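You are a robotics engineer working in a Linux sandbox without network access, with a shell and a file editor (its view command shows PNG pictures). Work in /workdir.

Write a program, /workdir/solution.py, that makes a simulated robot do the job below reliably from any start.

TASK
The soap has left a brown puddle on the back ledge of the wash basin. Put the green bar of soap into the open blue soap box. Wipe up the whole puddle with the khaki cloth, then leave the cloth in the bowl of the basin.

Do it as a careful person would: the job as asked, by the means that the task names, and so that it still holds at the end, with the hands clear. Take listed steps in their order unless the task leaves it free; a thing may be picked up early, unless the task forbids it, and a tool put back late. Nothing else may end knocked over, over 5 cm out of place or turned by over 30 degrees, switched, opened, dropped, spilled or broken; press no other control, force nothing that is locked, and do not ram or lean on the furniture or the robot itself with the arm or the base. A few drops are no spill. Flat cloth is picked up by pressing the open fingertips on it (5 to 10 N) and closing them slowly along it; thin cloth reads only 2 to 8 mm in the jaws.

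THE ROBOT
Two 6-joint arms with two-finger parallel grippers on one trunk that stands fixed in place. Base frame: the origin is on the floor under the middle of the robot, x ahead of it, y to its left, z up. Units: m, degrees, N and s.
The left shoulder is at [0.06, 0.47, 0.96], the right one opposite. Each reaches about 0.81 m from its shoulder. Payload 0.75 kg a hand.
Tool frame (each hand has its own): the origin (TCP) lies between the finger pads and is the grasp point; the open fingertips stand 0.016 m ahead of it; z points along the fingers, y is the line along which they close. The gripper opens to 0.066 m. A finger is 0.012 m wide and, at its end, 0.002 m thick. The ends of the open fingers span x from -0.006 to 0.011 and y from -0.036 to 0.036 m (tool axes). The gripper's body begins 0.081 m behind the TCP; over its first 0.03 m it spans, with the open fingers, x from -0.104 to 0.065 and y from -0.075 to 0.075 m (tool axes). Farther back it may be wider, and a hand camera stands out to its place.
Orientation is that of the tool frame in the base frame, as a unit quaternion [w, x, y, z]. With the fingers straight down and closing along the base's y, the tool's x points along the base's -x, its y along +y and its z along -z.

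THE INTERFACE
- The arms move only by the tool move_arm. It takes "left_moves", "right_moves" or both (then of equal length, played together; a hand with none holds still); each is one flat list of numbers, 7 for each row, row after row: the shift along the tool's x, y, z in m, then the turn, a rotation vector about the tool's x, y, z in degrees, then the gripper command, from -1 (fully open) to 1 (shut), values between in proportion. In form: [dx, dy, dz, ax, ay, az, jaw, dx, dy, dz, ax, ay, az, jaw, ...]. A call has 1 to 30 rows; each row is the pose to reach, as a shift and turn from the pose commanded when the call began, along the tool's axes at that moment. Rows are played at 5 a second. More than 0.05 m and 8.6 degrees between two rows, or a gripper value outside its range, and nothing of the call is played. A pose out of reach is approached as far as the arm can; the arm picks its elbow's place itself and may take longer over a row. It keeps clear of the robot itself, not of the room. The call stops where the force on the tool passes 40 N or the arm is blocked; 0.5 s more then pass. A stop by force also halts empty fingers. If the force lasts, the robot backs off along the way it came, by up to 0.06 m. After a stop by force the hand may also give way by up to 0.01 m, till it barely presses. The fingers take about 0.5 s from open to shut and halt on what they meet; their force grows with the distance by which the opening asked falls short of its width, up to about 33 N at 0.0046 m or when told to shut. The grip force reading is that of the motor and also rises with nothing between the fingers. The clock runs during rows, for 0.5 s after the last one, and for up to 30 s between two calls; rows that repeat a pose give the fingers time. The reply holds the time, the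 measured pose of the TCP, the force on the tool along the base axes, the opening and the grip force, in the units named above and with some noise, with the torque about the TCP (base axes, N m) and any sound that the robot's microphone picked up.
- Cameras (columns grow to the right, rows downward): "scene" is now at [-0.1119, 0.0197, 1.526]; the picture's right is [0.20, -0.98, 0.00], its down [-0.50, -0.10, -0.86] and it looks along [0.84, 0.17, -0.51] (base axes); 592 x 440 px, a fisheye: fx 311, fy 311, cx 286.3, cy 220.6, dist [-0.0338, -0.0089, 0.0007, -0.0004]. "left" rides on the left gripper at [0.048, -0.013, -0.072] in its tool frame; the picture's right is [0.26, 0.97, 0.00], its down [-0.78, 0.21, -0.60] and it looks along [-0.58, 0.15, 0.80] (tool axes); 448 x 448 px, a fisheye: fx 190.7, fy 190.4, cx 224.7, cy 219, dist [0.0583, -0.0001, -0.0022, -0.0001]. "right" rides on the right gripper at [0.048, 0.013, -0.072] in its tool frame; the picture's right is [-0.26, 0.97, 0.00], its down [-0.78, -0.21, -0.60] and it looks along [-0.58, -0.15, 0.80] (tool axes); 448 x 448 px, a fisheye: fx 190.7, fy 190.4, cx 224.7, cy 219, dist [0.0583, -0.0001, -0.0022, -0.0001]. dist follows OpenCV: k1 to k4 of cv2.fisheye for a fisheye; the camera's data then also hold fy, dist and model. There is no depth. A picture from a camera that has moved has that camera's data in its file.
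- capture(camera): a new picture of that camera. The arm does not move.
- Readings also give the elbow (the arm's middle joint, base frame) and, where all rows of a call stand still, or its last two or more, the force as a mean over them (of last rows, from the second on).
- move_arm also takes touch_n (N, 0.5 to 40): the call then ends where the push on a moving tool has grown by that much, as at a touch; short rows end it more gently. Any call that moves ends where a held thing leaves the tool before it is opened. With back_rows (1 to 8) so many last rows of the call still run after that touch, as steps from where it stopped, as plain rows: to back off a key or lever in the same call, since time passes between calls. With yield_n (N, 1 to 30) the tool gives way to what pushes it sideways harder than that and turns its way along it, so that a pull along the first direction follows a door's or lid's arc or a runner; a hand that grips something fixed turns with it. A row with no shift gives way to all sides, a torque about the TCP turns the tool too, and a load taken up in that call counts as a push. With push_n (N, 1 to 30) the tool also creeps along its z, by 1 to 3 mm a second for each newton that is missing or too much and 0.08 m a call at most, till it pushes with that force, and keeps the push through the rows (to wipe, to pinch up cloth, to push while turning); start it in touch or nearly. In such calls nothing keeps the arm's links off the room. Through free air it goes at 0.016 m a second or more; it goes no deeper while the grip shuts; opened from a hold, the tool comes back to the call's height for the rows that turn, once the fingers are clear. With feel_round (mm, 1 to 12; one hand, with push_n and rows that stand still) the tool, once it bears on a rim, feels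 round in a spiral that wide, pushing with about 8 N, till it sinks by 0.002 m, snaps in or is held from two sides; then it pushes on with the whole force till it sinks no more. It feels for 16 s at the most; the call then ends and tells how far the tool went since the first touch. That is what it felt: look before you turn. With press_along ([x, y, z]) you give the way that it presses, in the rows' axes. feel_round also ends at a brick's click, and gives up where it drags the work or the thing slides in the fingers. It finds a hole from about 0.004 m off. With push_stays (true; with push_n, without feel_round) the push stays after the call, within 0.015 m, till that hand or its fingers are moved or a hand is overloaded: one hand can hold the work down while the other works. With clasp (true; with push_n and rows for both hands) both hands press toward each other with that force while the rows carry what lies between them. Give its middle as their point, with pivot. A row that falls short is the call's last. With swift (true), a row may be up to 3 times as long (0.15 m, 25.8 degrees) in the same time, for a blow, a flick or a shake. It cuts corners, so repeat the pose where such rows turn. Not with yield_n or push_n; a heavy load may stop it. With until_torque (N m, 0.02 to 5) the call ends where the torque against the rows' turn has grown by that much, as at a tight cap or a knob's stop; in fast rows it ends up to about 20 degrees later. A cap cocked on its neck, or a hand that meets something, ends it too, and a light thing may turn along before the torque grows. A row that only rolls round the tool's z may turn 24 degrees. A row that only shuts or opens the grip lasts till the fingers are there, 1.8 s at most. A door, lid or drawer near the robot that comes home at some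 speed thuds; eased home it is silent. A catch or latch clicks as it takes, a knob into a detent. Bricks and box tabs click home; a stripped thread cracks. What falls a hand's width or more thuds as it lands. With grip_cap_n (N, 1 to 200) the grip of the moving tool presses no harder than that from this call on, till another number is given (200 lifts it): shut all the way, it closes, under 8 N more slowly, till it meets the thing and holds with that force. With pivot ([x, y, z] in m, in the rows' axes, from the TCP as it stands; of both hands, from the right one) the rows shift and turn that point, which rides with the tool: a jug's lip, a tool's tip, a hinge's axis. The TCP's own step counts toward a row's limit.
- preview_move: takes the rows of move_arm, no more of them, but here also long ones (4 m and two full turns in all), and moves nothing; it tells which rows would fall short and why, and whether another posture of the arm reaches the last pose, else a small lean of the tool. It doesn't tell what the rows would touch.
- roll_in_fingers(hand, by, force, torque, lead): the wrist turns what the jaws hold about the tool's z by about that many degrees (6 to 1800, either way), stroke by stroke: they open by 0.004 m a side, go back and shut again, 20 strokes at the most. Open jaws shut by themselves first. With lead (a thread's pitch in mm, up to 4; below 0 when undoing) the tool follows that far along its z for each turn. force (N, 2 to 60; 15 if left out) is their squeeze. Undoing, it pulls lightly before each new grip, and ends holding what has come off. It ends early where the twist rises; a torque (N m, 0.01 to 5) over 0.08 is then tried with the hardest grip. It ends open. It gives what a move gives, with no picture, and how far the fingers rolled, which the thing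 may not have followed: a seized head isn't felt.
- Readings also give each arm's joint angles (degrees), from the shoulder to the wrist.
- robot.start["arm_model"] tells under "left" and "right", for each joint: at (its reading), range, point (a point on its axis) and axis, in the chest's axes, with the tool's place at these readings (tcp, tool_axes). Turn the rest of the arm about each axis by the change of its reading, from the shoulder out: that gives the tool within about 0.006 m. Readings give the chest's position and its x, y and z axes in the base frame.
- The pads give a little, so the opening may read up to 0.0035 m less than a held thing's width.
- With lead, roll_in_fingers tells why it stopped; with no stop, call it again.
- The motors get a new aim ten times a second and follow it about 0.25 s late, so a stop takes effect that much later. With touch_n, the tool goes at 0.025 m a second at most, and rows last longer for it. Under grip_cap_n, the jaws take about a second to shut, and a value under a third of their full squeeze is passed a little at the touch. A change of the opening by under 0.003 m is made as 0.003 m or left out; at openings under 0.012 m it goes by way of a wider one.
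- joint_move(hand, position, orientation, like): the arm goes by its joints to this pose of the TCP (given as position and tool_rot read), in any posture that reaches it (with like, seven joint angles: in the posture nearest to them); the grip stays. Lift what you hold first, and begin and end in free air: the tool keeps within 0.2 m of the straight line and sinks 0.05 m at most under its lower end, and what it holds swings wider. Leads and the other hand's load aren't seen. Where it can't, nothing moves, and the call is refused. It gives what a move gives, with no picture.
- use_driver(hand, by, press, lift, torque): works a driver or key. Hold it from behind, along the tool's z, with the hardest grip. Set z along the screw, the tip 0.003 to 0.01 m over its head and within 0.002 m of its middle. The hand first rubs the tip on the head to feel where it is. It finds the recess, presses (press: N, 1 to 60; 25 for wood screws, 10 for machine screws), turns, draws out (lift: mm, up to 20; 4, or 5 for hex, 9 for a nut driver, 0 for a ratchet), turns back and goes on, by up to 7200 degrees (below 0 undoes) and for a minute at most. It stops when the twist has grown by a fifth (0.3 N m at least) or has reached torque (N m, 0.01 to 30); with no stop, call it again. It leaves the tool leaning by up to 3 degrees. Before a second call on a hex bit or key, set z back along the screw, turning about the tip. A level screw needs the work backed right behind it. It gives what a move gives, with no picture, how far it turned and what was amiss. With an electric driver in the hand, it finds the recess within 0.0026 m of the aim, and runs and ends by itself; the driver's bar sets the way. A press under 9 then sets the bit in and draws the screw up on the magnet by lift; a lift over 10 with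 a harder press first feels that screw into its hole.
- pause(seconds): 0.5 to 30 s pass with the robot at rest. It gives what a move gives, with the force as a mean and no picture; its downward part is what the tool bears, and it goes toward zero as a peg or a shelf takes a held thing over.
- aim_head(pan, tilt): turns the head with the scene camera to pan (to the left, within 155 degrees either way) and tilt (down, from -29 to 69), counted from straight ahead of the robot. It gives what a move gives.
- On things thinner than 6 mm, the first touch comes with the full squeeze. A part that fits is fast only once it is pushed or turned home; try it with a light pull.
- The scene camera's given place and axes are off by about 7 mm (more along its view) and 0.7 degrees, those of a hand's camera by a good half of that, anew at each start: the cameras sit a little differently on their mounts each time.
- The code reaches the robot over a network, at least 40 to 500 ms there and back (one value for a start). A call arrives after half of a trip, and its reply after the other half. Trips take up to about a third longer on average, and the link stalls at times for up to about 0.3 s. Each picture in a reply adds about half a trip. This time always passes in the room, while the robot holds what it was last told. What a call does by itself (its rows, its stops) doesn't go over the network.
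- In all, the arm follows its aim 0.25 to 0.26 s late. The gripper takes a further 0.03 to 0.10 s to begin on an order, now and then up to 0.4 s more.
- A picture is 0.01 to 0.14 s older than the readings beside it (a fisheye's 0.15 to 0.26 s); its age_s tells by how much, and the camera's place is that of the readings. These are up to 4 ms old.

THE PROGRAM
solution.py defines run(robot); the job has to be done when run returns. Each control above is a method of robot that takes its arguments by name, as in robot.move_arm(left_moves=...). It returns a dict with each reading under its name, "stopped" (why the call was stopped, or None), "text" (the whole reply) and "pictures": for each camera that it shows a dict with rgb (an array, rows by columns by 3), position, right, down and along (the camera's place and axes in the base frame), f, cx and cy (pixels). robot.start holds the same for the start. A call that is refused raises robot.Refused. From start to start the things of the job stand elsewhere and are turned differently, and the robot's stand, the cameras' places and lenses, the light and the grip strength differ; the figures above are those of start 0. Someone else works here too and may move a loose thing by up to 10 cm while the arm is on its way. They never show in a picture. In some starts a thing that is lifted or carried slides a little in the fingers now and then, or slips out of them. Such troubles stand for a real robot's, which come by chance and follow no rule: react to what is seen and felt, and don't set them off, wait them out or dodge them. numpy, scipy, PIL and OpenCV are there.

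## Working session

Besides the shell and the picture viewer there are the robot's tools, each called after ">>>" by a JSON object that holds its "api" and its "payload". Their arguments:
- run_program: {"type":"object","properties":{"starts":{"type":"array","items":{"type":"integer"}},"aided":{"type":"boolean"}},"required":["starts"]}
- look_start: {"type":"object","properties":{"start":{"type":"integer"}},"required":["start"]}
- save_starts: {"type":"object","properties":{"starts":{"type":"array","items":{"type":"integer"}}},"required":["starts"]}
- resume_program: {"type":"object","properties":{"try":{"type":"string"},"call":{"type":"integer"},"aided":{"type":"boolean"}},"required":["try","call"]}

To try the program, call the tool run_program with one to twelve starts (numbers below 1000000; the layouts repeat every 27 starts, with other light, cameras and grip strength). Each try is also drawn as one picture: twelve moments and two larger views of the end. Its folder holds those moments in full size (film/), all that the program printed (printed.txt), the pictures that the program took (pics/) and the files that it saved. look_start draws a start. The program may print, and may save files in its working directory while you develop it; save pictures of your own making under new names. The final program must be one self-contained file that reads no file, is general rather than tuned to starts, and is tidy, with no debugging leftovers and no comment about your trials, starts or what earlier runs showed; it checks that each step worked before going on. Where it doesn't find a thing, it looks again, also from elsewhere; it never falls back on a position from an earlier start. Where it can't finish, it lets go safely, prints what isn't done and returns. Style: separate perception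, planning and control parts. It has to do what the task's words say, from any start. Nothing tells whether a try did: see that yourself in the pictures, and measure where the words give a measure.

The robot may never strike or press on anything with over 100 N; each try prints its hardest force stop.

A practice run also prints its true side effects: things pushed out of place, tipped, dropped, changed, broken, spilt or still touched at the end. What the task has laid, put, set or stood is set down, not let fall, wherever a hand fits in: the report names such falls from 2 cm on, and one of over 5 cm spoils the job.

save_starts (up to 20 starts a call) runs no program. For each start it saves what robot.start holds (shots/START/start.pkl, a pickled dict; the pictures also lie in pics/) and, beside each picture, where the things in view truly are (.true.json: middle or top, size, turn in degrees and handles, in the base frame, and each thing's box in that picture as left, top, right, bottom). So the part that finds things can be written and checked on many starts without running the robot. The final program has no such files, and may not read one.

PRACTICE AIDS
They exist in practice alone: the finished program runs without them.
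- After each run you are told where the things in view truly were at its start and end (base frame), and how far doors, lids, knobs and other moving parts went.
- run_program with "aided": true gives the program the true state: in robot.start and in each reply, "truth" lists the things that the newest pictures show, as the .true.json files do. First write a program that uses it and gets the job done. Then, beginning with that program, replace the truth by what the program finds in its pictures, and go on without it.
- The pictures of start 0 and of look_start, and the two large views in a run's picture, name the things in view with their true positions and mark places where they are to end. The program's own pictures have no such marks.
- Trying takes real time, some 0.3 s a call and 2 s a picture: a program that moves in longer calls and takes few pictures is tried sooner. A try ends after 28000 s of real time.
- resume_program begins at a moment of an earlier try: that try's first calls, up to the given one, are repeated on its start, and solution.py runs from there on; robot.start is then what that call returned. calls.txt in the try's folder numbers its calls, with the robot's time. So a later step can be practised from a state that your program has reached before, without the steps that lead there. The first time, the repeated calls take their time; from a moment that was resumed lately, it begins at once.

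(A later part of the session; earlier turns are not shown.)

```bash
cd /workdir/dev; cat mk.sh; wc -l p*.py dbg.py; cat p0_head.py p1_perc.py
```

```text
cd /workdir/dev; cat p0_head.py p1_perc.py p2_plan.py p3_arm.py p4_soap.py p5_cloth.py > perc.py; python -c "import perc" && cat perc.py dbg.py > ../solution.py
    97 p0_head.py
   377 p1_perc.py
   224 p2_plan.py
   125 p3_arm.py
   149 p4_soap.py
   153 p5_cloth.py
  1125 perc.py
    67 dbg.py
  2317 total
"""Put the soap into its box, wipe up the puddle and leave the cloth in the bowl.

The left hand moves the soap, the right hand works with the cloth. The file has three parts:
perception (pictures to poses), planning (poses to reachable, clear hand poses) and control.
Lengths are in metres and angles in radians unless a name or a comment says otherwise.
"""
from dataclasses import dataclass
from itertools import chain

import cv2
import numpy as np
from scipy.ndimage import map_coordinates
from scipy.optimize import least_squares, minimize
from scipy.spatial.transform import Rotation

UP = np.array([0.0, 0.0, 1.0])

# The gripper, in tool axes.
FULL_OPENING = 0.066
FINGERTIP = np.array([0.011, 0.0, 0.016])
GRIPPER_BODY = np.array([[x, y, z] for x in np.linspace(-0.106, 0.065, 7)
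                         for y in np.linspace(-0.075, 0.075, 5) for z in (-0.081, -0.108, -0.135)])
FINGER_BACKS = np.array([[x, side * (0.036 + 0.5 * back), 0.016 - back] for x in (-0.012, 0.016)
                         for side in (1, -1) for back in (0.0, 0.025, 0.05, 0.075)])
SOAP_IN_HAND = np.array([0.005, 0.0, 0.0095])
PINCH_OPENING = 0.058
FINGER_OUTLINE = np.array([[0.0163, 0.0537, -0.019], [0.011, 0.033, 0.016],
                           [0.001, 0.033, 0.016], [-0.011, 0.036, -0.019]])

LOWEST_REACH = 0.5

# The things: length, width and height.
SOAP_SIZE = np.array([0.081, 0.049, 0.026])
BOX_SIZE = np.array([0.130, 0.082, 0.023])
BOX_FLOOR = np.array([0.104, 0.058])
BOX_FLOOR_DEPTH = 0.008

# The basin, in its own frame: origin on the ledge at the middle of the wall, x into the wall.
LEDGE_HEIGHT = 0.85
LEDGE_DEPTH = 0.115
BASIN_HALF_WIDTH = 0.28
BASIN_DEPTH = 0.44
WALL_BEAD = 0.012
BOWL_DEPTH = 0.09
BOWL_MIDDLE = np.array([-0.235, 0.0, -0.084])
BOWL_FLOOR = np.array([0.17, 0.22])
SHELF_EDGE = np.array([-0.125, 0.0, 0.25])
# The tap's body, spout and lever, each as a rod: one end, the other end, the radius.
TAP = [([-0.05, 0.0, 0.0], [-0.05, 0.0, 0.12], 0.026),
       ([-0.05, 0.0, 0.055], [-0.152, 0.0, 0.068], 0.021),
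       ([-0.05, 0.0, 0.13], [-0.105, 0.0, 0.135], 0.014)]


class Unfinished(Exception):
    """A step could not be done."""


def turn_z(angle):
    return Rotation.from_rotvec(angle * UP).as_matrix()


def wrap(angle, period=2 * np.pi):
    return (angle + period / 2) % period - period / 2


@dataclass
class Pose:
    """A frame: its origin and its axes (as columns) in the base frame."""
    p: np.ndarray
    R: np.ndarray

    def to_base(self, points):
        return np.asarray(points) @ self.R.T + self.p

    def to_own(self, points):
        return (np.asarray(points) - self.p) @ self.R

    def shifted(self, shift):
        return Pose(self.p + shift, self.R)

    def compose(self, inner):
        return Pose(self.to_base(inner.p), self.R @ inner.R)

    def relative(self, other):
        return Pose(self.to_own(other.p), self.R.T @ other.R)

    def turn_to(self, other):
        return Rotation.from_matrix(self.R.T @ other.R).as_rotvec()

    def towards(self, other, part):
        turn = Rotation.from_rotvec(part * self.turn_to(other)).as_matrix()
        return Pose(self.p + part * (other.p - self.p), self.R @ turn)

    @property
    def yaw(self):
        return np.arctan2(self.R[1, 0], self.R[0, 0])


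# ======================================================================================
# Perception
# ======================================================================================

def camera_pose(picture):
    axes = np.array([picture["right"], picture["down"], picture["along"]], float).T
    return Pose(np.array(picture["position"], float), Rotation.from_matrix(axes).as_matrix())


def white_of(picture):
    """The colour of the brightest white in a picture."""
    pixels = np.asarray(picture["rgb"], np.float32).reshape(-1, 3)
    level = pixels.min(axis=1)
    return pixels[level >= np.percentile(level, 98)].mean(axis=0)


class View:
    """A white-balanced fisheye picture with its camera, and the hand's pose if it rides on one."""

    def __init__(self, picture, white, camera=None, tool=None, opening=FULL_OPENING):
        self.rgb = np.asarray(picture["rgb"], np.float32) * np.float32(white.mean() / white)
        self.camera = camera or camera_pose(picture)
        self.tool, self.opening = tool, opening
        self.focal = np.array([picture["f"], picture.get("fy", picture["f"])], float)
        self.centre = np.array([picture["cx"], picture["cy"]], float)
        self.angles = np.linspace(0.0, 1.7, 400)
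        self.radii = self.angles * np.polyval([*picture["dist"][::-1], 1.0], self.angles ** 2)

    def project(self, points):
        local = self.camera.to_own(points)
        off_axis = np.maximum(np.hypot(local[..., 0], local[..., 1]), 1e-9)
        radius = np.interp(np.arctan2(off_axis, local[..., 2]), self.angles, self.radii)
        return self.centre + self.focal * local[..., :2] * (radius / off_axis)[..., None]

    def rays(self, pixels):
        flat = (np.asarray(pixels, float) - self.centre) / self.focal
        radius = np.maximum(np.linalg.norm(flat, axis=-1, keepdims=True), 1e-9)
        angle = np.interp(radius, self.radii, self.angles)
        return np.concatenate([flat * np.sin(angle) / radius, np.cos(angle)], -1) @ self.camera.R.T

    def at_height(self, pixels, height):
        rays = self.rays(pixels)
        return self.camera.p + rays * (height - self.camera.p[2]) / np.minimum(rays[..., 2:], -0.05)

    def sample(self, image, points):
        """The image's values where a 2-D array of points appears."""
        pixels = self.project(points).astype(np.float32)
        return cv2.remap(image, pixels[..., 0], pixels[..., 1], cv2.INTER_LINEAR)

    def log_colours(self, blur):
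        return np.log(cv2.GaussianBlur(self.rgb, (0, 0), blur) + 6.0).transpose(2, 0, 1)

    def blind(self):
        """The pixels that show no room: the picture's edge, the lens's rim and the fingers."""
        mask = np.ones(self.rgb.shape[:2], np.uint8)
        mask[1:-1, 1:-1] = 0
        if self.tool is not None:
            rows, columns = np.indices(mask.shape)
            mask |= np.hypot(columns - self.centre[0], rows - self.centre[1]) > 0.485 * len(mask)
            for side in (1, -1):
                outline = finger_outline(side, self.opening, length=2.2)
                pixels = self.project(self.tool.to_base(outline))
                cv2.fillPoly(mask, [np.round(pixels).astype(np.int32)], 1)
        return mask > 0


def grow(mask, radius):
    disc = cv2.getStructuringElement(cv2.MORPH_ELLIPSE, (2 * radius + 1, 2 * radius + 1))
    return cv2.dilate(mask.astype(np.uint8), disc) > 0


def shrink(mask, radius):
    return ~grow(~mask, radius)


def pixels_of(mask):
    return np.argwhere(mask)[:, ::-1]


def filled_hull(mask):
    hull = cv2.convexHull(pixels_of(mask).astype(np.int32))
    return cv2.fillConvexPoly(np.zeros(mask.shape, np.uint8), hull, 1) > 0


def blobs(mask, least):
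    """The connected parts of a mask that have at least so many pixels, the largest first."""
    _, labels, stats, _ = cv2.connectedComponentsWithStats(mask.astype(np.uint8))
    areas = stats[1:, cv2.CC_STAT_AREA]
    return [labels == k + 1 for k in np.argsort(-areas) if areas[k] >= least]


# ---- Where a hand's camera truly sits ----

def finger_outline(side, opening, length=1.0):
    """Points round a fingertip: along its outer edge, across its end, back along its inner edge."""
    outer, tip_front, tip_back, inner = FINGER_OUTLINE
    points = np.vstack([np.linspace(tip_front + length * (outer - tip_front), tip_front, 14)[:-1],
                        np.linspace(tip_front, tip_back, 7)[:-1],
                        np.linspace(tip_back, tip_back + length * (inner - tip_back), 14)])
    return (points - [0.0, (FULL_OPENING - opening) / 2, 0.0]) * [1, side, 1]


def mount_error(views):
    """The camera's shift from its given place (tool axes), told by the outline of the fingers."""
    probes = []
    for view in views:
        grey = cv2.GaussianBlur(view.rgb.mean(axis=2), (0, 0), 1.0)
        for side in (1, -1):
            outline = view.tool.to_base(finger_outline(side, view.opening, length=0.8))
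            steps = np.diff(view.project(outline), axis=0)
            outward = side * steps[:, ::-1] * [-1, 1] / np.linalg.norm(steps, axis=1)[:, None]
            probes.append((view, grey, (outline[1:] + outline[:-1]) / 2, outward))

    def contrast(shifts):
        total = 0.0
        for view, grey, points, outward in probes:
            pixels = view.project(points - (shifts @ view.tool.R.T)[:, None])
            outside, inside = (map_coordinates(grey, (pixels + way * outward)[..., ::-1].T, order=1)
                               for way in (1.2, -1.2))
            total += np.arcsinh((outside - inside) / 8.0).mean(axis=0)
        return total / len(probes)

    across, along = np.linspace(-0.011, 0.011, 23), np.linspace(-0.016, 0.016, 13)
    grid = np.stack(np.meshgrid(across, across, along), -1).reshape(-1, 3)
    grid = grid @ views[0].tool.relative(views[0].camera).R.T
    best = grid[np.argmax(contrast(grid))]
    simplex = best + np.vstack([np.zeros(3), 0.001 * np.eye(3)])
    return minimize(lambda shift: -contrast(shift[None])[0], best, method="Nelder-Mead",
                    options={"initial_simplex": simplex, "xatol": 5e-5}).x


# ---- The soap and its box: convex bodies fitted to their coloured outlines ----

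def oval(length, width, height, squareness):
    """Points round a superellipse at a height."""
    angles = np.linspace(0.0, 2 * np.pi, 48, endpoint=False)
    circle = np.column_stack([np.cos(angles), np.sin(angles)])
    flat = np.sign(circle) * np.abs(circle) ** (2 / squareness) * [length / 2, width / 2]
    return np.column_stack([flat, np.full(len(flat), height)])


def soap_body(length=0.0796, width=0.0478, squareness=3.5, edge=0.007):
    angles = np.linspace(-np.pi / 2, np.pi / 2, 9)
    insets, heights = 2 * edge * (1 - np.cos(angles)), SOAP_SIZE[2] / 2 * np.sin(angles)
    return np.vstack([oval(length - inset, width - inset, height, squareness)
                      for inset, height in zip(insets, heights)])


def box_body(length=0.1296, width=0.081, squareness=4.2, top=0.0068, foot=0.012, belt=-0.003):
    half = BOX_SIZE[2] / 2
    return np.vstack([oval(length - inset, width - inset, height, squareness)
                      for inset, height in ((top, half), (0.0, belt), (foot, -half))])


BODIES = {"soap": soap_body(), "box": box_body()}


def colour_masks(view):
    red, green, blue = view.log_colours(0.8)
    return {"soap": green - np.maximum(red, blue) > 0.15,
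            "box": np.minimum((blue - red) / 2, blue - green) > 0.21}


def cone_gaps(view, rays, corners):
    """How far (pixels) each ray passes outside the convex cone of some directions."""
    axis = (corners / np.linalg.norm(corners, axis=1)[:, None]).mean(axis=0)
    frame = np.linalg.svd(axis[None])[2]
    frame *= np.sign(frame[0] @ axis)
    seen, corners = (v[:, 1:] / np.maximum(v[:, :1], 1e-3) for v in (rays @ frame.T, corners @ frame.T))
    hull = corners[cv2.convexHull(corners.astype(np.float32), returnPoints=False)[:, 0]]
    edges = np.roll(hull, -1, axis=0) - hull
    normals = edges[:, ::-1] * [1, -1] / np.maximum(np.linalg.norm(edges, axis=1), 1e-12)[:, None]
    return (seen @ normals.T - (hull * normals).sum(axis=1)).max(axis=1) * view.focal[0]


def outline_gaps(view, body, pose, rays):
    return cone_gaps(view, rays, pose.to_base(body) - view.camera.p)


def sightings(view, name, height):
    """For the largest patches of a thing's colour: its mask, and what may hide more of it."""
    masks, hidden = colour_masks(view), view.blind()
    if name == "box":
        for soap in blobs(masks["soap"] & ~hidden, 100)[:1]:
            hidden = hidden | filled_hull(soap)
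    parts = blobs(masks[name] & ~hidden, 30)
    places = [view.at_height(pixels_of(part).mean(axis=0), height) for part in parts]
    reach = np.ptp(BODIES[name][:, 0]) * (1.0 if name == "box" else 0.5)
    for place in places[:3]:
        yield np.any([part for part, other in zip(parts, places)
                      if np.linalg.norm(other - place) < reach], axis=0), hidden


def outline_rays(view, mask, hidden):
    """Rays along the mask's convex outline, where that is the thing's own."""
    rim = grow(mask, 1) & ~shrink(mask, 1)
    rays = view.rays(pixels_of(rim))
    rays = rays[(cone_gaps(view, rays, rays) > -3.5) & ~grow(hidden, 4)[rim]]
    return rays[::max(1, len(rays) // 200)]


def fit_body(view, body, rays, guess, height_play, tilt_play):
    """The pose near a guess whose outline runs through the rays, and the misfit in pixels."""
    def pose_of(x):
        tilt = Rotation.from_rotvec([x[4], x[5], 0.0]).as_matrix()
        return Pose(guess.p + x[:3], turn_z(guess.yaw + x[3]) @ tilt)

    def residuals(x, softness):
        gaps = outline_gaps(view, body, pose_of(x), rays)
        gaps = np.sign(gaps) * softness * np.sqrt(np.log1p((gaps / softness) ** 2))
        priors = x / [0.1, 0.1, height_play, 1.0, tilt_play, tilt_play]
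        return np.concatenate([gaps * np.sqrt(25 / len(rays)), priors])

    x = np.zeros(6)
    for softness in (12.0, 1.5):
        x = least_squares(residuals, x, args=(softness,), x_scale=[0.01] * 3 + [0.2] * 3,
                          ftol=1e-4, max_nfev=25).x
    pose = pose_of(x)
    return pose, np.minimum(np.abs(outline_gaps(view, body, pose, rays)), 8.0).mean()


def overlap(view, body, pose, mask, hidden):
    """How well the body covers the mask's hull and nothing else that is in view (0 to 1)."""
    sparse = np.zeros_like(mask)
    sparse[::3, ::3] = True
    rays = view.rays(pixels_of(sparse & ~hidden))
    expected = outline_gaps(view, body, pose, rays) < 0
    seen = cone_gaps(view, rays, view.rays(pixels_of(mask & ~shrink(mask, 1)))) < 0.5
    return (expected & seen).sum() / max((expected | seen).sum(), 1)


def level_guess(view, body, mask, height):
    """A level pose from the mask's middle and long axis; its size tells the height if need be."""
    pixels = pixels_of(mask)
    if height is None:
        spread = view.at_height(pixels, view.camera.p[2] - 1.0)[:, :2].astype(np.float32)
        area = cv2.contourArea(cv2.convexHull(body[:, :2].astype(np.float32)))
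        height = view.camera.p[2] - np.sqrt(area / max(cv2.contourArea(cv2.convexHull(spread)), 1e-6))
    points = view.at_height(pixels, height)
    long_axis = np.linalg.eigh(np.cov(points[:, :2].T))[1][:, 1]
    return Pose(points.mean(axis=0), turn_z(np.arctan2(long_axis[1], long_axis[0])))


def find_body(view, name, last=None, height_play=0.02, tilt_play=0.1):
    """The pose of the soap or the box, or None. `last` is where it was believed to be."""
    body, height = BODIES[name], None if last is None else last.p[2]
    for mask, hidden in sightings(view, name, height or view.camera.p[2] - 0.3):
        rays = outline_rays(view, mask, hidden)
        if len(rays) < 30:
            continue
        level = level_guess(view, body, mask, height)
        guesses = [last] * (last is not None) + [level, Pose(level.p, level.R @ turn_z(np.pi / 2))]
        best, least = None, 3.0
        for guess in guesses:
            pose, misfit = fit_body(view, body, rays, guess, height_play if last else 0.1, tilt_play)
            misfit += 8 * (1 - overlap(view, body, pose, mask, hidden))
            if misfit < least - 0.2 and pose.p[2] > LOWEST_REACH:
                best, least = pose, misfit
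            if least < 1.3:
                break
        if best is not None:
            return best
    return None


# ---- The basin, the cloth and the puddle ----

def basin_outline_distance(points):
    """About how far points (basin frame) lie outside the basin's outline; below 0 inside."""
    x, y = points[..., 0], np.abs(points[..., 1])
    straight, bow = 0.22, BASIN_DEPTH - 0.22
    front = np.maximum(-x - straight, 0.0)
    reach = ((front / bow) ** 2.8 + (y / BASIN_HALF_WIDTH) ** 2.8) ** (1 / 2.8)
    return np.maximum(x, (reach - 1) * np.where(front > y, bow, BASIN_HALF_WIDTH))


def grid(x_range, y_range, step, height):
    x, y = np.meshgrid(np.arange(*x_range, step), np.arange(*y_range, step), indexing="ij")
    return np.stack([x, y, np.full_like(x, height)], axis=-1)


def basin_surface(points):
    """About how high the basin's top is over points (basin frame): 0 but in the bowl."""
    x, y = points[..., 0] + 0.225, points[..., 1]
    reach = (np.abs(x) / np.where(x > 0, 0.225 - LEDGE_DEPTH, 0.19)) ** 3 + (np.abs(y) / 0.25) ** 3
    return -BOWL_DEPTH * np.maximum(1 - reach, 0.0)


def find_basin(view):
    """The basin's frame, from matching its outline to the white in a view from above, or None."""
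    step = 0.003
    red, green, blue = view.log_colours(0.6)
    white = (np.abs(red - blue) < 0.2) & (blue > np.percentile(blue, 98) - 0.55)
    floor_plan = grid((0.0, 1.05), (-0.95, 0.6), step, LEDGE_HEIGHT)
    seen = view.sample(white.astype(np.float32), floor_plan)
    around = grid((-0.52, 0.09), (-0.37, 0.37), step, 0.0)
    best, most = None, 0.4
    for yaw in np.radians(np.arange(-14.0, 14.1, 1.0)):
        own = around @ turn_z(yaw)
        distance = basin_outline_distance(own - [WALL_BEAD, 0.0, 0.0])
        weight = np.where(own[..., 0] > -0.28, 1.0, 0.2) * (np.abs(distance) < 0.02)
        template = np.float32(-np.sign(distance) * weight / (weight.sum() / 2))
        _, score, _, (column, row) = cv2.minMaxLoc(cv2.matchTemplate(seen, template, cv2.TM_CCORR))
        if score > most:
            best, most = Pose(floor_plan[row, column] - around[0, 0], turn_z(yaw)), score
    return best


def white_ends(white, seen, places):
    """Where white gives way along the first axis, among rising `places`; None if not in view."""
    count = seen.sum(axis=1)
    share = np.where(count > 25, (white & seen).sum(axis=1) / np.maximum(count, 1), np.nan)
    drop = np.nan_to_num(share[:-10] - share[10:])
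    weight = np.maximum(drop - 0.7 * drop.max(), 0.0)
    return np.average(places[5:-5], weights=weight) if drop.max() > 0.25 else None


class BasinMap:
    """What one view shows on the basin's top, on a grid of cells."""
    STEP = 0.002

    def __init__(self, view, basin):
        self.basin, self.own = basin, grid((-0.47, 0.07), (-0.34, 0.34), self.STEP, 0.0)
        self.own[..., 2] = basin_surface(self.own)
        self.points = basin.to_base(self.own)
        self.seen = view.sample(np.float32(~view.blind()), self.points) > 0.9
        red, green, blue = (view.sample(colour, self.points) for colour in view.log_colours(0.7))
        outside = basin_outline_distance(self.own)
        inner = self.seen & (outside < -0.02) if np.any(self.seen & (outside < -0.02)) else outside < 0
        bright = inner & (blue >= np.percentile(blue[inner], 75))
        red, green, blue = (colour - np.median(colour[bright]) for colour in (red, green, blue))
        self.tint, self.olive, self.light = red - blue, 2 * green - red - blue, red
        self.white = self.seen & (np.abs(self.tint) < 0.18) & (blue > -0.7)

        x, y = self.own[:, 0, 0], self.own[0, :, 1]
        back = np.ix_(x > -0.06, np.abs(y) < BASIN_HALF_WIDTH - 0.02)
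        side = np.ix_(np.abs(x + 0.14) < 0.11, y > BASIN_HALF_WIDTH - 0.06)
        self.back_edge = white_ends(self.white[back], self.seen[back], x[back[0][:, 0]])
        self.left_edge = white_ends(self.white[side].T, self.seen[side].T, y[side[1][0]])
        within = (outside < 0.04) & (self.own[..., 0] < (self.back_edge or 0.0))
        porcelain = blobs(grow(shrink(self.white & within, 2), 2), 250)
        self.top = self.seen & filled_hull(np.any(porcelain, axis=0)) if porcelain else self.white

    def aligned_basin(self):
        """The basin's frame, shifted to the edges that the view shows."""
        shift = [0.0 if edge is None else edge - due for edge, due in
                 ((self.back_edge, WALL_BEAD), (self.left_edge, BASIN_HALF_WIDTH), (None, 0.0))]
        return self.basin.shifted(self.basin.R @ shift)

    def cloth(self):
        """The cloth's cells, or None."""
        khaki = grow(shrink(self.top & (self.tint > 0.25) & (self.olive > 0.11), 1), 1)
        patches = blobs(grow(shrink(shrink(grow(khaki, 4), 4), 5), 5), 350)
        return patches[0] if patches else None

    def bare(self):
        """The cells that show the porcelain, clean or stained."""
        return shrink(self.top & (self.light > -0.7) & (self.olive < 0.1), 2)

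    def puddle(self):
        """The cells of the largest brown patch with white round it, or None."""
        brown = self.bare() & (self.tint > 0.22) & (self.light > -0.5)
        for patch in blobs(grow(shrink(brown, 2), 2), 100):
            around = grow(patch, 6) & ~grow(patch, 3) & self.seen
            if around.any() and self.white[around].mean() > 0.4:
                return patch
        return None

    def stains(self, low, high):
        """Of a rectangle on the ledge (basin frame): the part in view and the brown area (m2)."""
        area = np.all((self.own[..., :2] > low) & (self.own[..., :2] < high), axis=-1)
        bare = self.bare()
        around = grow(area, 20) & bare
        clean = min(np.percentile(self.tint[around], 30), 0.06) if around.any() else 0.0
        brown = grow(shrink(area & bare & (self.tint > clean + 0.09), 1), 1)
        return bare[area].mean(), brown.sum() * self.STEP ** 2
```

```bash
cd /workdir/dev; cat p2_plan.py p3_arm.py
```

```text
# ======================================================================================
# Planning
# ======================================================================================

class Kinematics:
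    """One arm's joints, from the model that the robot gives."""

    def __init__(self, start, side):
        model = start["arm_model"][side]
        chest = Pose(np.array(start["chest position"]), np.array(start["chest axes"]).T)
        self.at, self.limits = np.radians(model["at"]), np.radians(model["range"])
        self.points, self.axes = chest.to_base(model["point"]), model["axis"] @ chest.R.T
        tool_axes = Rotation.from_matrix(chest.R @ np.transpose(model["tool_axes"])).as_matrix()
        self.tool = Pose(chest.to_base(model["tcp"]), tool_axes)
        self.easy = self.limits + np.radians([[10, -10], [10, -5], [0, 0], [24, -10],
                                              [120, -120], [120, -10], [15, -15]])

    def forward(self, joints):
        """The tool's pose and its Jacobian."""
        link, points, axes = Pose(np.zeros(3), np.eye(3)), [], []
        turns = Rotation.from_rotvec(self.axes * (joints - self.at)[:, None]).as_matrix()
        for point, axis, turn in zip(self.points, self.axes, turns):
            points.append(link.to_base(point))
            axes.append(link.R @ axis)
            link = link.compose(Pose(point - turn @ point, turn))
        tool = link.compose(self.tool)
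        return tool, np.vstack([np.cross(axes, tool.p - np.array(points)).T, np.transpose(axes)])

    def inverse(self, pose, joints):
        """The joints for a pose, sought from given ones, and whether they reach it."""
        weights = np.array([1.0, 1.0, 1.0, 0.2, 0.2, 0.2])
        for _ in range(40):
            tool, jacobian = self.forward(joints)
            error = weights * np.concatenate([pose.p - tool.p, tool.R @ tool.turn_to(pose)])
            if np.linalg.norm(error) < 5e-5:
                return joints, True
            jacobian = weights[:, None] * jacobian
            step = jacobian.T @ np.linalg.solve(jacobian @ jacobian.T + 5e-5 * np.eye(6), error)
            joints = np.clip(joints + step * min(1.0, 0.5 / np.abs(step).max()), *self.limits.T)
        return joints, False

    def reaches(self, pose, joints):
        """Whether the arm gets there with room to spare in every joint."""
        joints, found = self.inverse(pose, joints)
        return found and np.all((self.easy[:, 0] <= joints) & (joints <= self.easy[:, 1]))

    def outward(self, point):
        """The level direction from the shoulder to a point."""
        way = (point - self.points[0]) * [1, 1, 0]
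        return way / np.linalg.norm(way)

    def least_lean(self, point, yaw, joints, lean=np.zeros(3)):
        """`lean` with as little added away from the shoulder as it takes to reach the point."""
        for more in np.radians(np.arange(0.0, 46.0, 3.0)):
            total = lean + more * self.outward(point)
            if self.reaches(hand_pose(point, yaw, total), joints):
                return total
        return None


def hand_pose(point, yaw, lean=np.zeros(3)):
    """Fingers down, closing across the direction `yaw`, their tips swung by the angle `lean`."""
    swing = Rotation.from_rotvec(np.cross(lean, UP)).as_matrix()
    return Pose(np.asarray(point, float), swing @ turn_z(yaw) @ np.diag([-1.0, 1.0, -1.0]))


def plan_lookout(kinematics, joints, point):
    """A pose that looks down from a point without turning the hand far; None if out of reach."""
    yaw = wrap(kinematics.forward(joints)[0].yaw + np.pi)
    point = point + 0.035 * turn_z(yaw)[:, 0]
    lean = kinematics.least_lean(point, yaw, joints)
    return None if lean is None else hand_pose(point, yaw, lean)


def basin_gap(hand, basin):
    """How far the gripper's body stays from the basin, seen from above."""
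    body = basin.to_own(hand.to_base(GRIPPER_BODY))
    return np.maximum(basin_outline_distance(body), body[:, 2]).min()


def finger_gaps(hand, box):
    """How far each open finger (+y, -y) stays from the soap box, seen from above."""
    fingers = [[[x, side * 0.042, 0.006] for x in (-0.006, 0.011)] for side in (1, -1)]
    corner = 0.026
    beyond = np.abs(box.to_own(hand.to_base(fingers))[..., :2]) - (BOX_SIZE[:2] / 2 - corner)
    gaps = np.linalg.norm(np.maximum(beyond, 0.0), axis=-1) + np.minimum(beyond.max(axis=-1), 0.0)
    return gaps.min(axis=1) - corner


def soap_seat(box):
    """Where the soap's middle is when it lies in the box."""
    return box.p + UP * (SOAP_SIZE[2] / 2 - BOX_FLOOR_DEPTH)


def lies_in_box(soap, box):
    offset = (soap.p - soap_seat(box)) @ turn_z(box.yaw)
    return (np.all(np.abs(offset) < [0.019, 0.011, 0.015])
            and abs(wrap(soap.yaw - box.yaw, np.pi)) < np.radians(25))


def holding(point, yaw, lean, held=SOAP_IN_HAND):
    """The hand's pose that brings the place `held` (tool axes) to a point."""
    axes = hand_pose(point, yaw, lean).R
    return Pose(point - axes @ held, axes)


def crowding(hand, basin):
    """A cost for coming near the basin."""
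    return 60 * max(0.0, 0.04 - basin_gap(hand, basin))


def yaw_choices(thing, hand, free):
    """The hand's two yaws along a thing; unless it is free to turn, only the nearer one."""
    near = hand.yaw + np.pi + wrap(thing.yaw - hand.yaw, np.pi)
    return (near, near + np.pi) if free else (near,)


def plan_soap_drop(kinematics, joints, box, basin, held=SOAP_IN_HAND, free=True):
    """The best pose for setting the soap in the box and its cost; None if it is out of reach."""
    hand, best, least = kinematics.forward(joints)[0], None, np.inf
    for yaw in yaw_choices(box, hand, free):
        lean = kinematics.least_lean(soap_seat(box), yaw, joints)
        if lean is not None:
            drop = holding(soap_seat(box), yaw, lean, held)
            cost = (0.3 * np.linalg.norm(hand.turn_to(drop)) + crowding(drop, basin)
                    + 2 * np.linalg.norm(drop.R[2] - hand.R[2]))
            if cost < least:
                best, least = drop, cost
    return best, least


def plan_soap_grasp(kinematics, joints, soap, box, basin, free):
    """The best pose for taking the soap on to the box; None if it is out of reach."""
    hand, best, least = kinematics.forward(joints)[0], None, np.inf
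    for yaw in yaw_choices(soap, hand, free):
        lean = kinematics.least_lean(soap.p, yaw, joints)
        if lean is not None:
            grasp = holding(soap.p, yaw, lean)
            _, onward = plan_soap_drop(kinematics, kinematics.inverse(grasp, joints)[0], box, basin)
            cost = 0.3 * np.linalg.norm(hand.turn_to(grasp)) + crowding(grasp, basin) + onward
            if cost < least:
                best, least = grasp, cost
    if best is None:
        return None
    plus, minus = np.clip(-finger_gaps(best, box), 0.0, 0.006)
    return best.shifted(best.R[:, 1] * (minus - plus))


def over_basin(basin, tips, yaw, lean):
    """The pose with the fingertips at a point (basin frame), leaning along its yaw (degrees)."""
    yaw = basin.yaw + np.radians(yaw)
    return holding(basin.to_base(tips), yaw, np.radians(lean) * turn_z(yaw)[:, 0], FINGERTIP)


def clearance(basin, places, axes):
    """How far the hand stays from the tap, wall, shelf and rim, at each of several TCP places."""
    cloud = np.vstack([GRIPPER_BODY, FINGER_BACKS]) @ axes.T
    points = basin.to_own(np.asarray(places)[..., None, :] + cloud)
    gaps = np.minimum(-points[..., 0], (SHELF_EDGE - points)[..., ::2].max(axis=-1) + 0.01)
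    for first, last, radius in TAP:
        rod, offset = np.subtract(last, first), points - first
        along = np.clip(offset @ rod / (rod @ rod), 0.0, 1.0)
        gaps = np.minimum(gaps, np.linalg.norm(offset - along[..., None] * rod, axis=-1) - radius)
    body = points[..., :len(GRIPPER_BODY), :]
    over_rim = np.maximum(body[..., 2] - basin_surface(body), basin_outline_distance(body))
    return np.minimum(gaps.min(axis=-1), over_rim.min(axis=-1))


def plan_route(basin, start, goal):
    """The poses on a way to the goal: straight if that is clear, else round the tap's front."""
    way = [start.towards(goal, part) for part in np.linspace(0.0, 1.0, 15)]
    gaps = [clearance(basin, pose.p, pose.R) for pose in way]
    tips = basin.to_own([pose.to_base(FINGERTIP) for pose in way])
    heights = tips[:, 2] - basin_surface(tips)
    if all(min(values) > min(values[0], values[-1], 0.025) - 0.005 for values in (gaps, heights)):
        return [goal]
    corners = [basin.to_own(pose.p) for pose in (start, goal)]
    corners = [basin.to_base([min(x, -0.26), y, max(z, 0.05)]) for x, y, z in corners]
    return [Pose(corners[0], start.R), Pose(corners[1], goal.R), goal]


def plan_pinch(kinematics, joints, chart, cloth):
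    """The pose with both fingertips on the cloth where the hand is clearest; None if there is none."""
    basin, hand = chart.basin, kinematics.forward(joints)[0]
    inset = cv2.distanceTransform(cloth.astype(np.uint8), cv2.DIST_L2, 5) * chart.STEP
    cells = np.argwhere((inset > 0.006)[::2, ::2]) * 2
    spots = chart.own[cells[:, 0], cells[:, 1]]
    slope = np.ptp([basin_surface(spots + [x, y, 0.0]) for x in (-0.022, 0.01) for y in (-0.03, 0.03)], axis=0)
    merit = (np.minimum(inset[cells[:, 0], cells[:, 1]], 0.02) - 0.7 * slope
             - 0.12 * np.linalg.norm(spots - chart.own[cloth].mean(axis=0), axis=1))
    options = []
    for yaw in (-5, 12, 35, 65, -30):
        across = turn_z(np.radians(yaw))[:2, 1] * (PINCH_OPENING / 2 + 0.002) / chart.STEP
        margin = np.min([map_coordinates(inset, (cells + side * across).T, order=1) for side in (1, -1)], axis=0)
        for lean in (34, 15):
            pose = over_basin(basin, np.zeros(3), yaw, lean)
            places = pose.p + spots @ basin.R.T
            gaps = clearance(basin, places, pose.R)
            score = (merit + 2 * np.minimum(margin, 0.008) + np.minimum(gaps, 0.035)
                     - 0.008 * np.linalg.norm(hand.turn_to(pose)))
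            k = np.argmax(np.where(gaps > 0.004, score, -1.0))
            if gaps[k] > 0.004:
                options.append((score[k], Pose(places[k], pose.R)))
    options.sort(key=lambda option: -option[0])
    return next((pose for _, pose in options if kinematics.reaches(pose, joints)), None)


def plan_strokes(low, high, passes):
    """Fingertip places (basin frame) for wiping to and fro over a rectangle on the ledge."""
    start, end = low[1] - 0.025, min(high[1] + 0.008, BASIN_HALF_WIDTH - 0.028)
    middle, half = (low[0] + high[0]) / 2, (high[0] - low[0]) / 2
    places = []
    for lane in np.resize([0.2, 0.7, -0.15], passes):
        x = np.clip(middle + lane * half, -LEDGE_DEPTH + 0.02, -0.05)
        places += [[x, start, 0.0], [x, end, 0.0]]
    return np.array(places + [[places[-1][0], start, 0.0]])


def lies_in_bowl(points):
    """Whether cloth that covers these points (basin frame) lies on the bowl's floor."""
    middle = points.mean(axis=0) - BOWL_MIDDLE
    return np.all(np.abs(middle[:2]) < 0.4 * BOWL_FLOOR) and np.mean(points[:, 2] < -0.01) > 0.9


# ======================================================================================
# Control
# ======================================================================================

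STILL = Pose(np.zeros(3), np.eye(3))


def steps_between(start, goal, length, angle):
    return int(np.ceil(max(np.linalg.norm(goal.p - start.p) / length,
                           np.linalg.norm(start.turn_to(goal)) / angle, 1e-6)))


class Arm:
    """Moves one hand to given readings, making up for the sag and friction of its joints.

    A joint's command lies SAG off its place, and up to `play` ahead along the way it last went.
    `lead` tells how much of that play is taken up, from -1 to 1.
    """
    SAG = np.radians([0.0, -0.7, 0.0, 0.0, 0.0, -0.7, 0.17])
    PLAY = np.radians([0.15, 1.0, 0.01, 0.3, 0.07, 0.18, 0.15])

    def __init__(self, robot, side):
        self.robot, self.side = robot, side
        self.kinematics = Kinematics(robot.start, side)
        self.play, self.lead, self.jaw = self.PLAY, np.zeros(7), -1.0
        self.read(robot.start)

    def read(self, reply):
        w, x, y, z = reply[self.side + "_tool_rot"]
        self.pose = Pose(np.array(reply[self.side + "_position"], float),
                         Rotation.from_quat([x, y, z, w]).as_matrix())
        angles = np.radians(reply[self.side + "_joint angles"])
        self.joints, _ = self.kinematics.inverse(self.pose, angles)
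        self.opening, self.stopped = reply[self.side + "_opening"], reply["stopped"]

    def command(self, joints, lead):
        return self.kinematics.forward(joints + self.SAG + lead * self.play)[0]

    def send(self, rows, **options):
        """Plays rows of (pose relative to the present command, jaw)."""
        numbers = [float(number) for pose, jaw in rows for number in
                   (*pose.p, *Rotation.from_matrix(pose.R).as_rotvec(degrees=True), jaw)]
        self.jaw = rows[-1][1]
        self.read(self.robot.move_arm(**{self.side + "_moves": numbers}, **options))

    def travel(self, goal, step):
        """One straight move, or as much of it as fits in a call."""
        start, joints, lead = self.pose, self.joints, self.lead
        commands = [self.command(joints, lead)]
        count = steps_between(start, goal, step, step * 4.5)
        for k in range(1, count + 1):
            reached, _ = self.kinematics.inverse(start.towards(goal, k / count), joints)
            joints, lead = reached, np.clip(lead + 20 * (reached - joints) / self.play, -1.0, 1.0)
            last, command = commands[-1], self.command(joints, lead)
            parts = steps_between(last, command, max(step * 1.5, 0.015), 0.14)
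            commands += [last.towards(command, (j + 1) / parts) for j in range(parts)]
            if len(commands) > 24:
                break
        self.send([(commands[0].relative(pose), self.jaw) for pose in commands[1:30] + commands[-1:]])
        if count <= 2 and not self.stopped:
            overshoot = (self.joints - joints) * (lead - self.lead) / 2
            self.play = np.clip(self.play - 0.4 * overshoot, 0.6 * self.PLAY, 1.2 * self.PLAY)
        self.lead = lead

    def move(self, goal, within=0.005, step=0.025, tries=5):
        """Goes straight to a pose; tells whether the hand got there."""
        for _ in range(tries):
            self.travel(goal, step)
            off = np.linalg.norm(goal.p - self.pose.p)
            turn = np.linalg.norm(self.pose.turn_to(goal))
            if self.stopped or off < within and turn < 0.04:
                break
        return not self.stopped and off < within + 0.006 and turn < 0.1

    def rise(self, height, step=0.015):
        """Goes straight up to a height, unless it is there already."""
        if self.pose.p[2] < height - 0.005:
            self.move(self.pose.shifted((height - self.pose.p[2]) * UP), 0.008, step)

    def set_opening(self, opening, rows=4, **options):
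        """Moves the fingers evenly over so many rows, then gives them time."""
        first, last = 1 - 2 * np.clip(np.array([self.opening, opening]) / FULL_OPENING, 0.0, 1.0)
        jaws = np.linspace(first, last, rows + 1)[1:]
        self.send([(STILL, jaw) for jaw in (*jaws, last, last)], **options)

    def pressing(self, force):
        """The options that keep the tool pushing straight down."""
        return {"push_n": force, "press_along": [float(part) for part in -self.pose.R[2]]}

    def press(self, steps, force):
        """Plays poses relative to the present command while the tool pushes down."""
        self.send([(pose, self.jaw) for pose in steps], **self.pressing(force))


def head_towards(point):
    """The head's pan and tilt (degrees) that bring a point near the middle of its picture."""
    return np.degrees(np.arctan2(point[1], point[0] + 0.11)) + 15, 45


class Eyes:
    """Takes pictures and hands them on as views, with the hands' cameras in their true places."""

    def __init__(self, robot, arms):
        self.robot = robot
        pictures = robot.start["pictures"]
        self.whites = {name: white_of(picture) for name, picture in pictures.items()}
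        self.mounts = {arm: camera_pose(pictures[arm.side]).relative(arm.pose) for arm in arms}
        self.samples = {arm: [] for arm in arms}
        self.shifts = {arm: np.zeros(3) for arm in arms}

    def scene(self, pan, tilt):
        self.robot.aim_head(pan=float(pan), tilt=float(tilt))
        return View(self.robot.capture(camera="scene")["pictures"]["scene"], self.whites["scene"])

    def hand(self, arm, calibrate=False):
        """With `calibrate`, the fingers are open and free, and the view helps place the camera."""
        picture = self.robot.capture(camera=arm.side)["pictures"][arm.side]
        white, camera = self.whites[arm.side], camera_pose(picture)
        tool = camera.compose(self.mounts[arm])
        if calibrate and len(self.samples[arm]) < 5:
            self.samples[arm].append(View(picture, white, camera, tool, arm.opening))
            self.shifts[arm] = mount_error(self.samples[arm])
        return View(picture, white, camera.shifted(tool.R @ self.shifts[arm]), tool, arm.opening)
```

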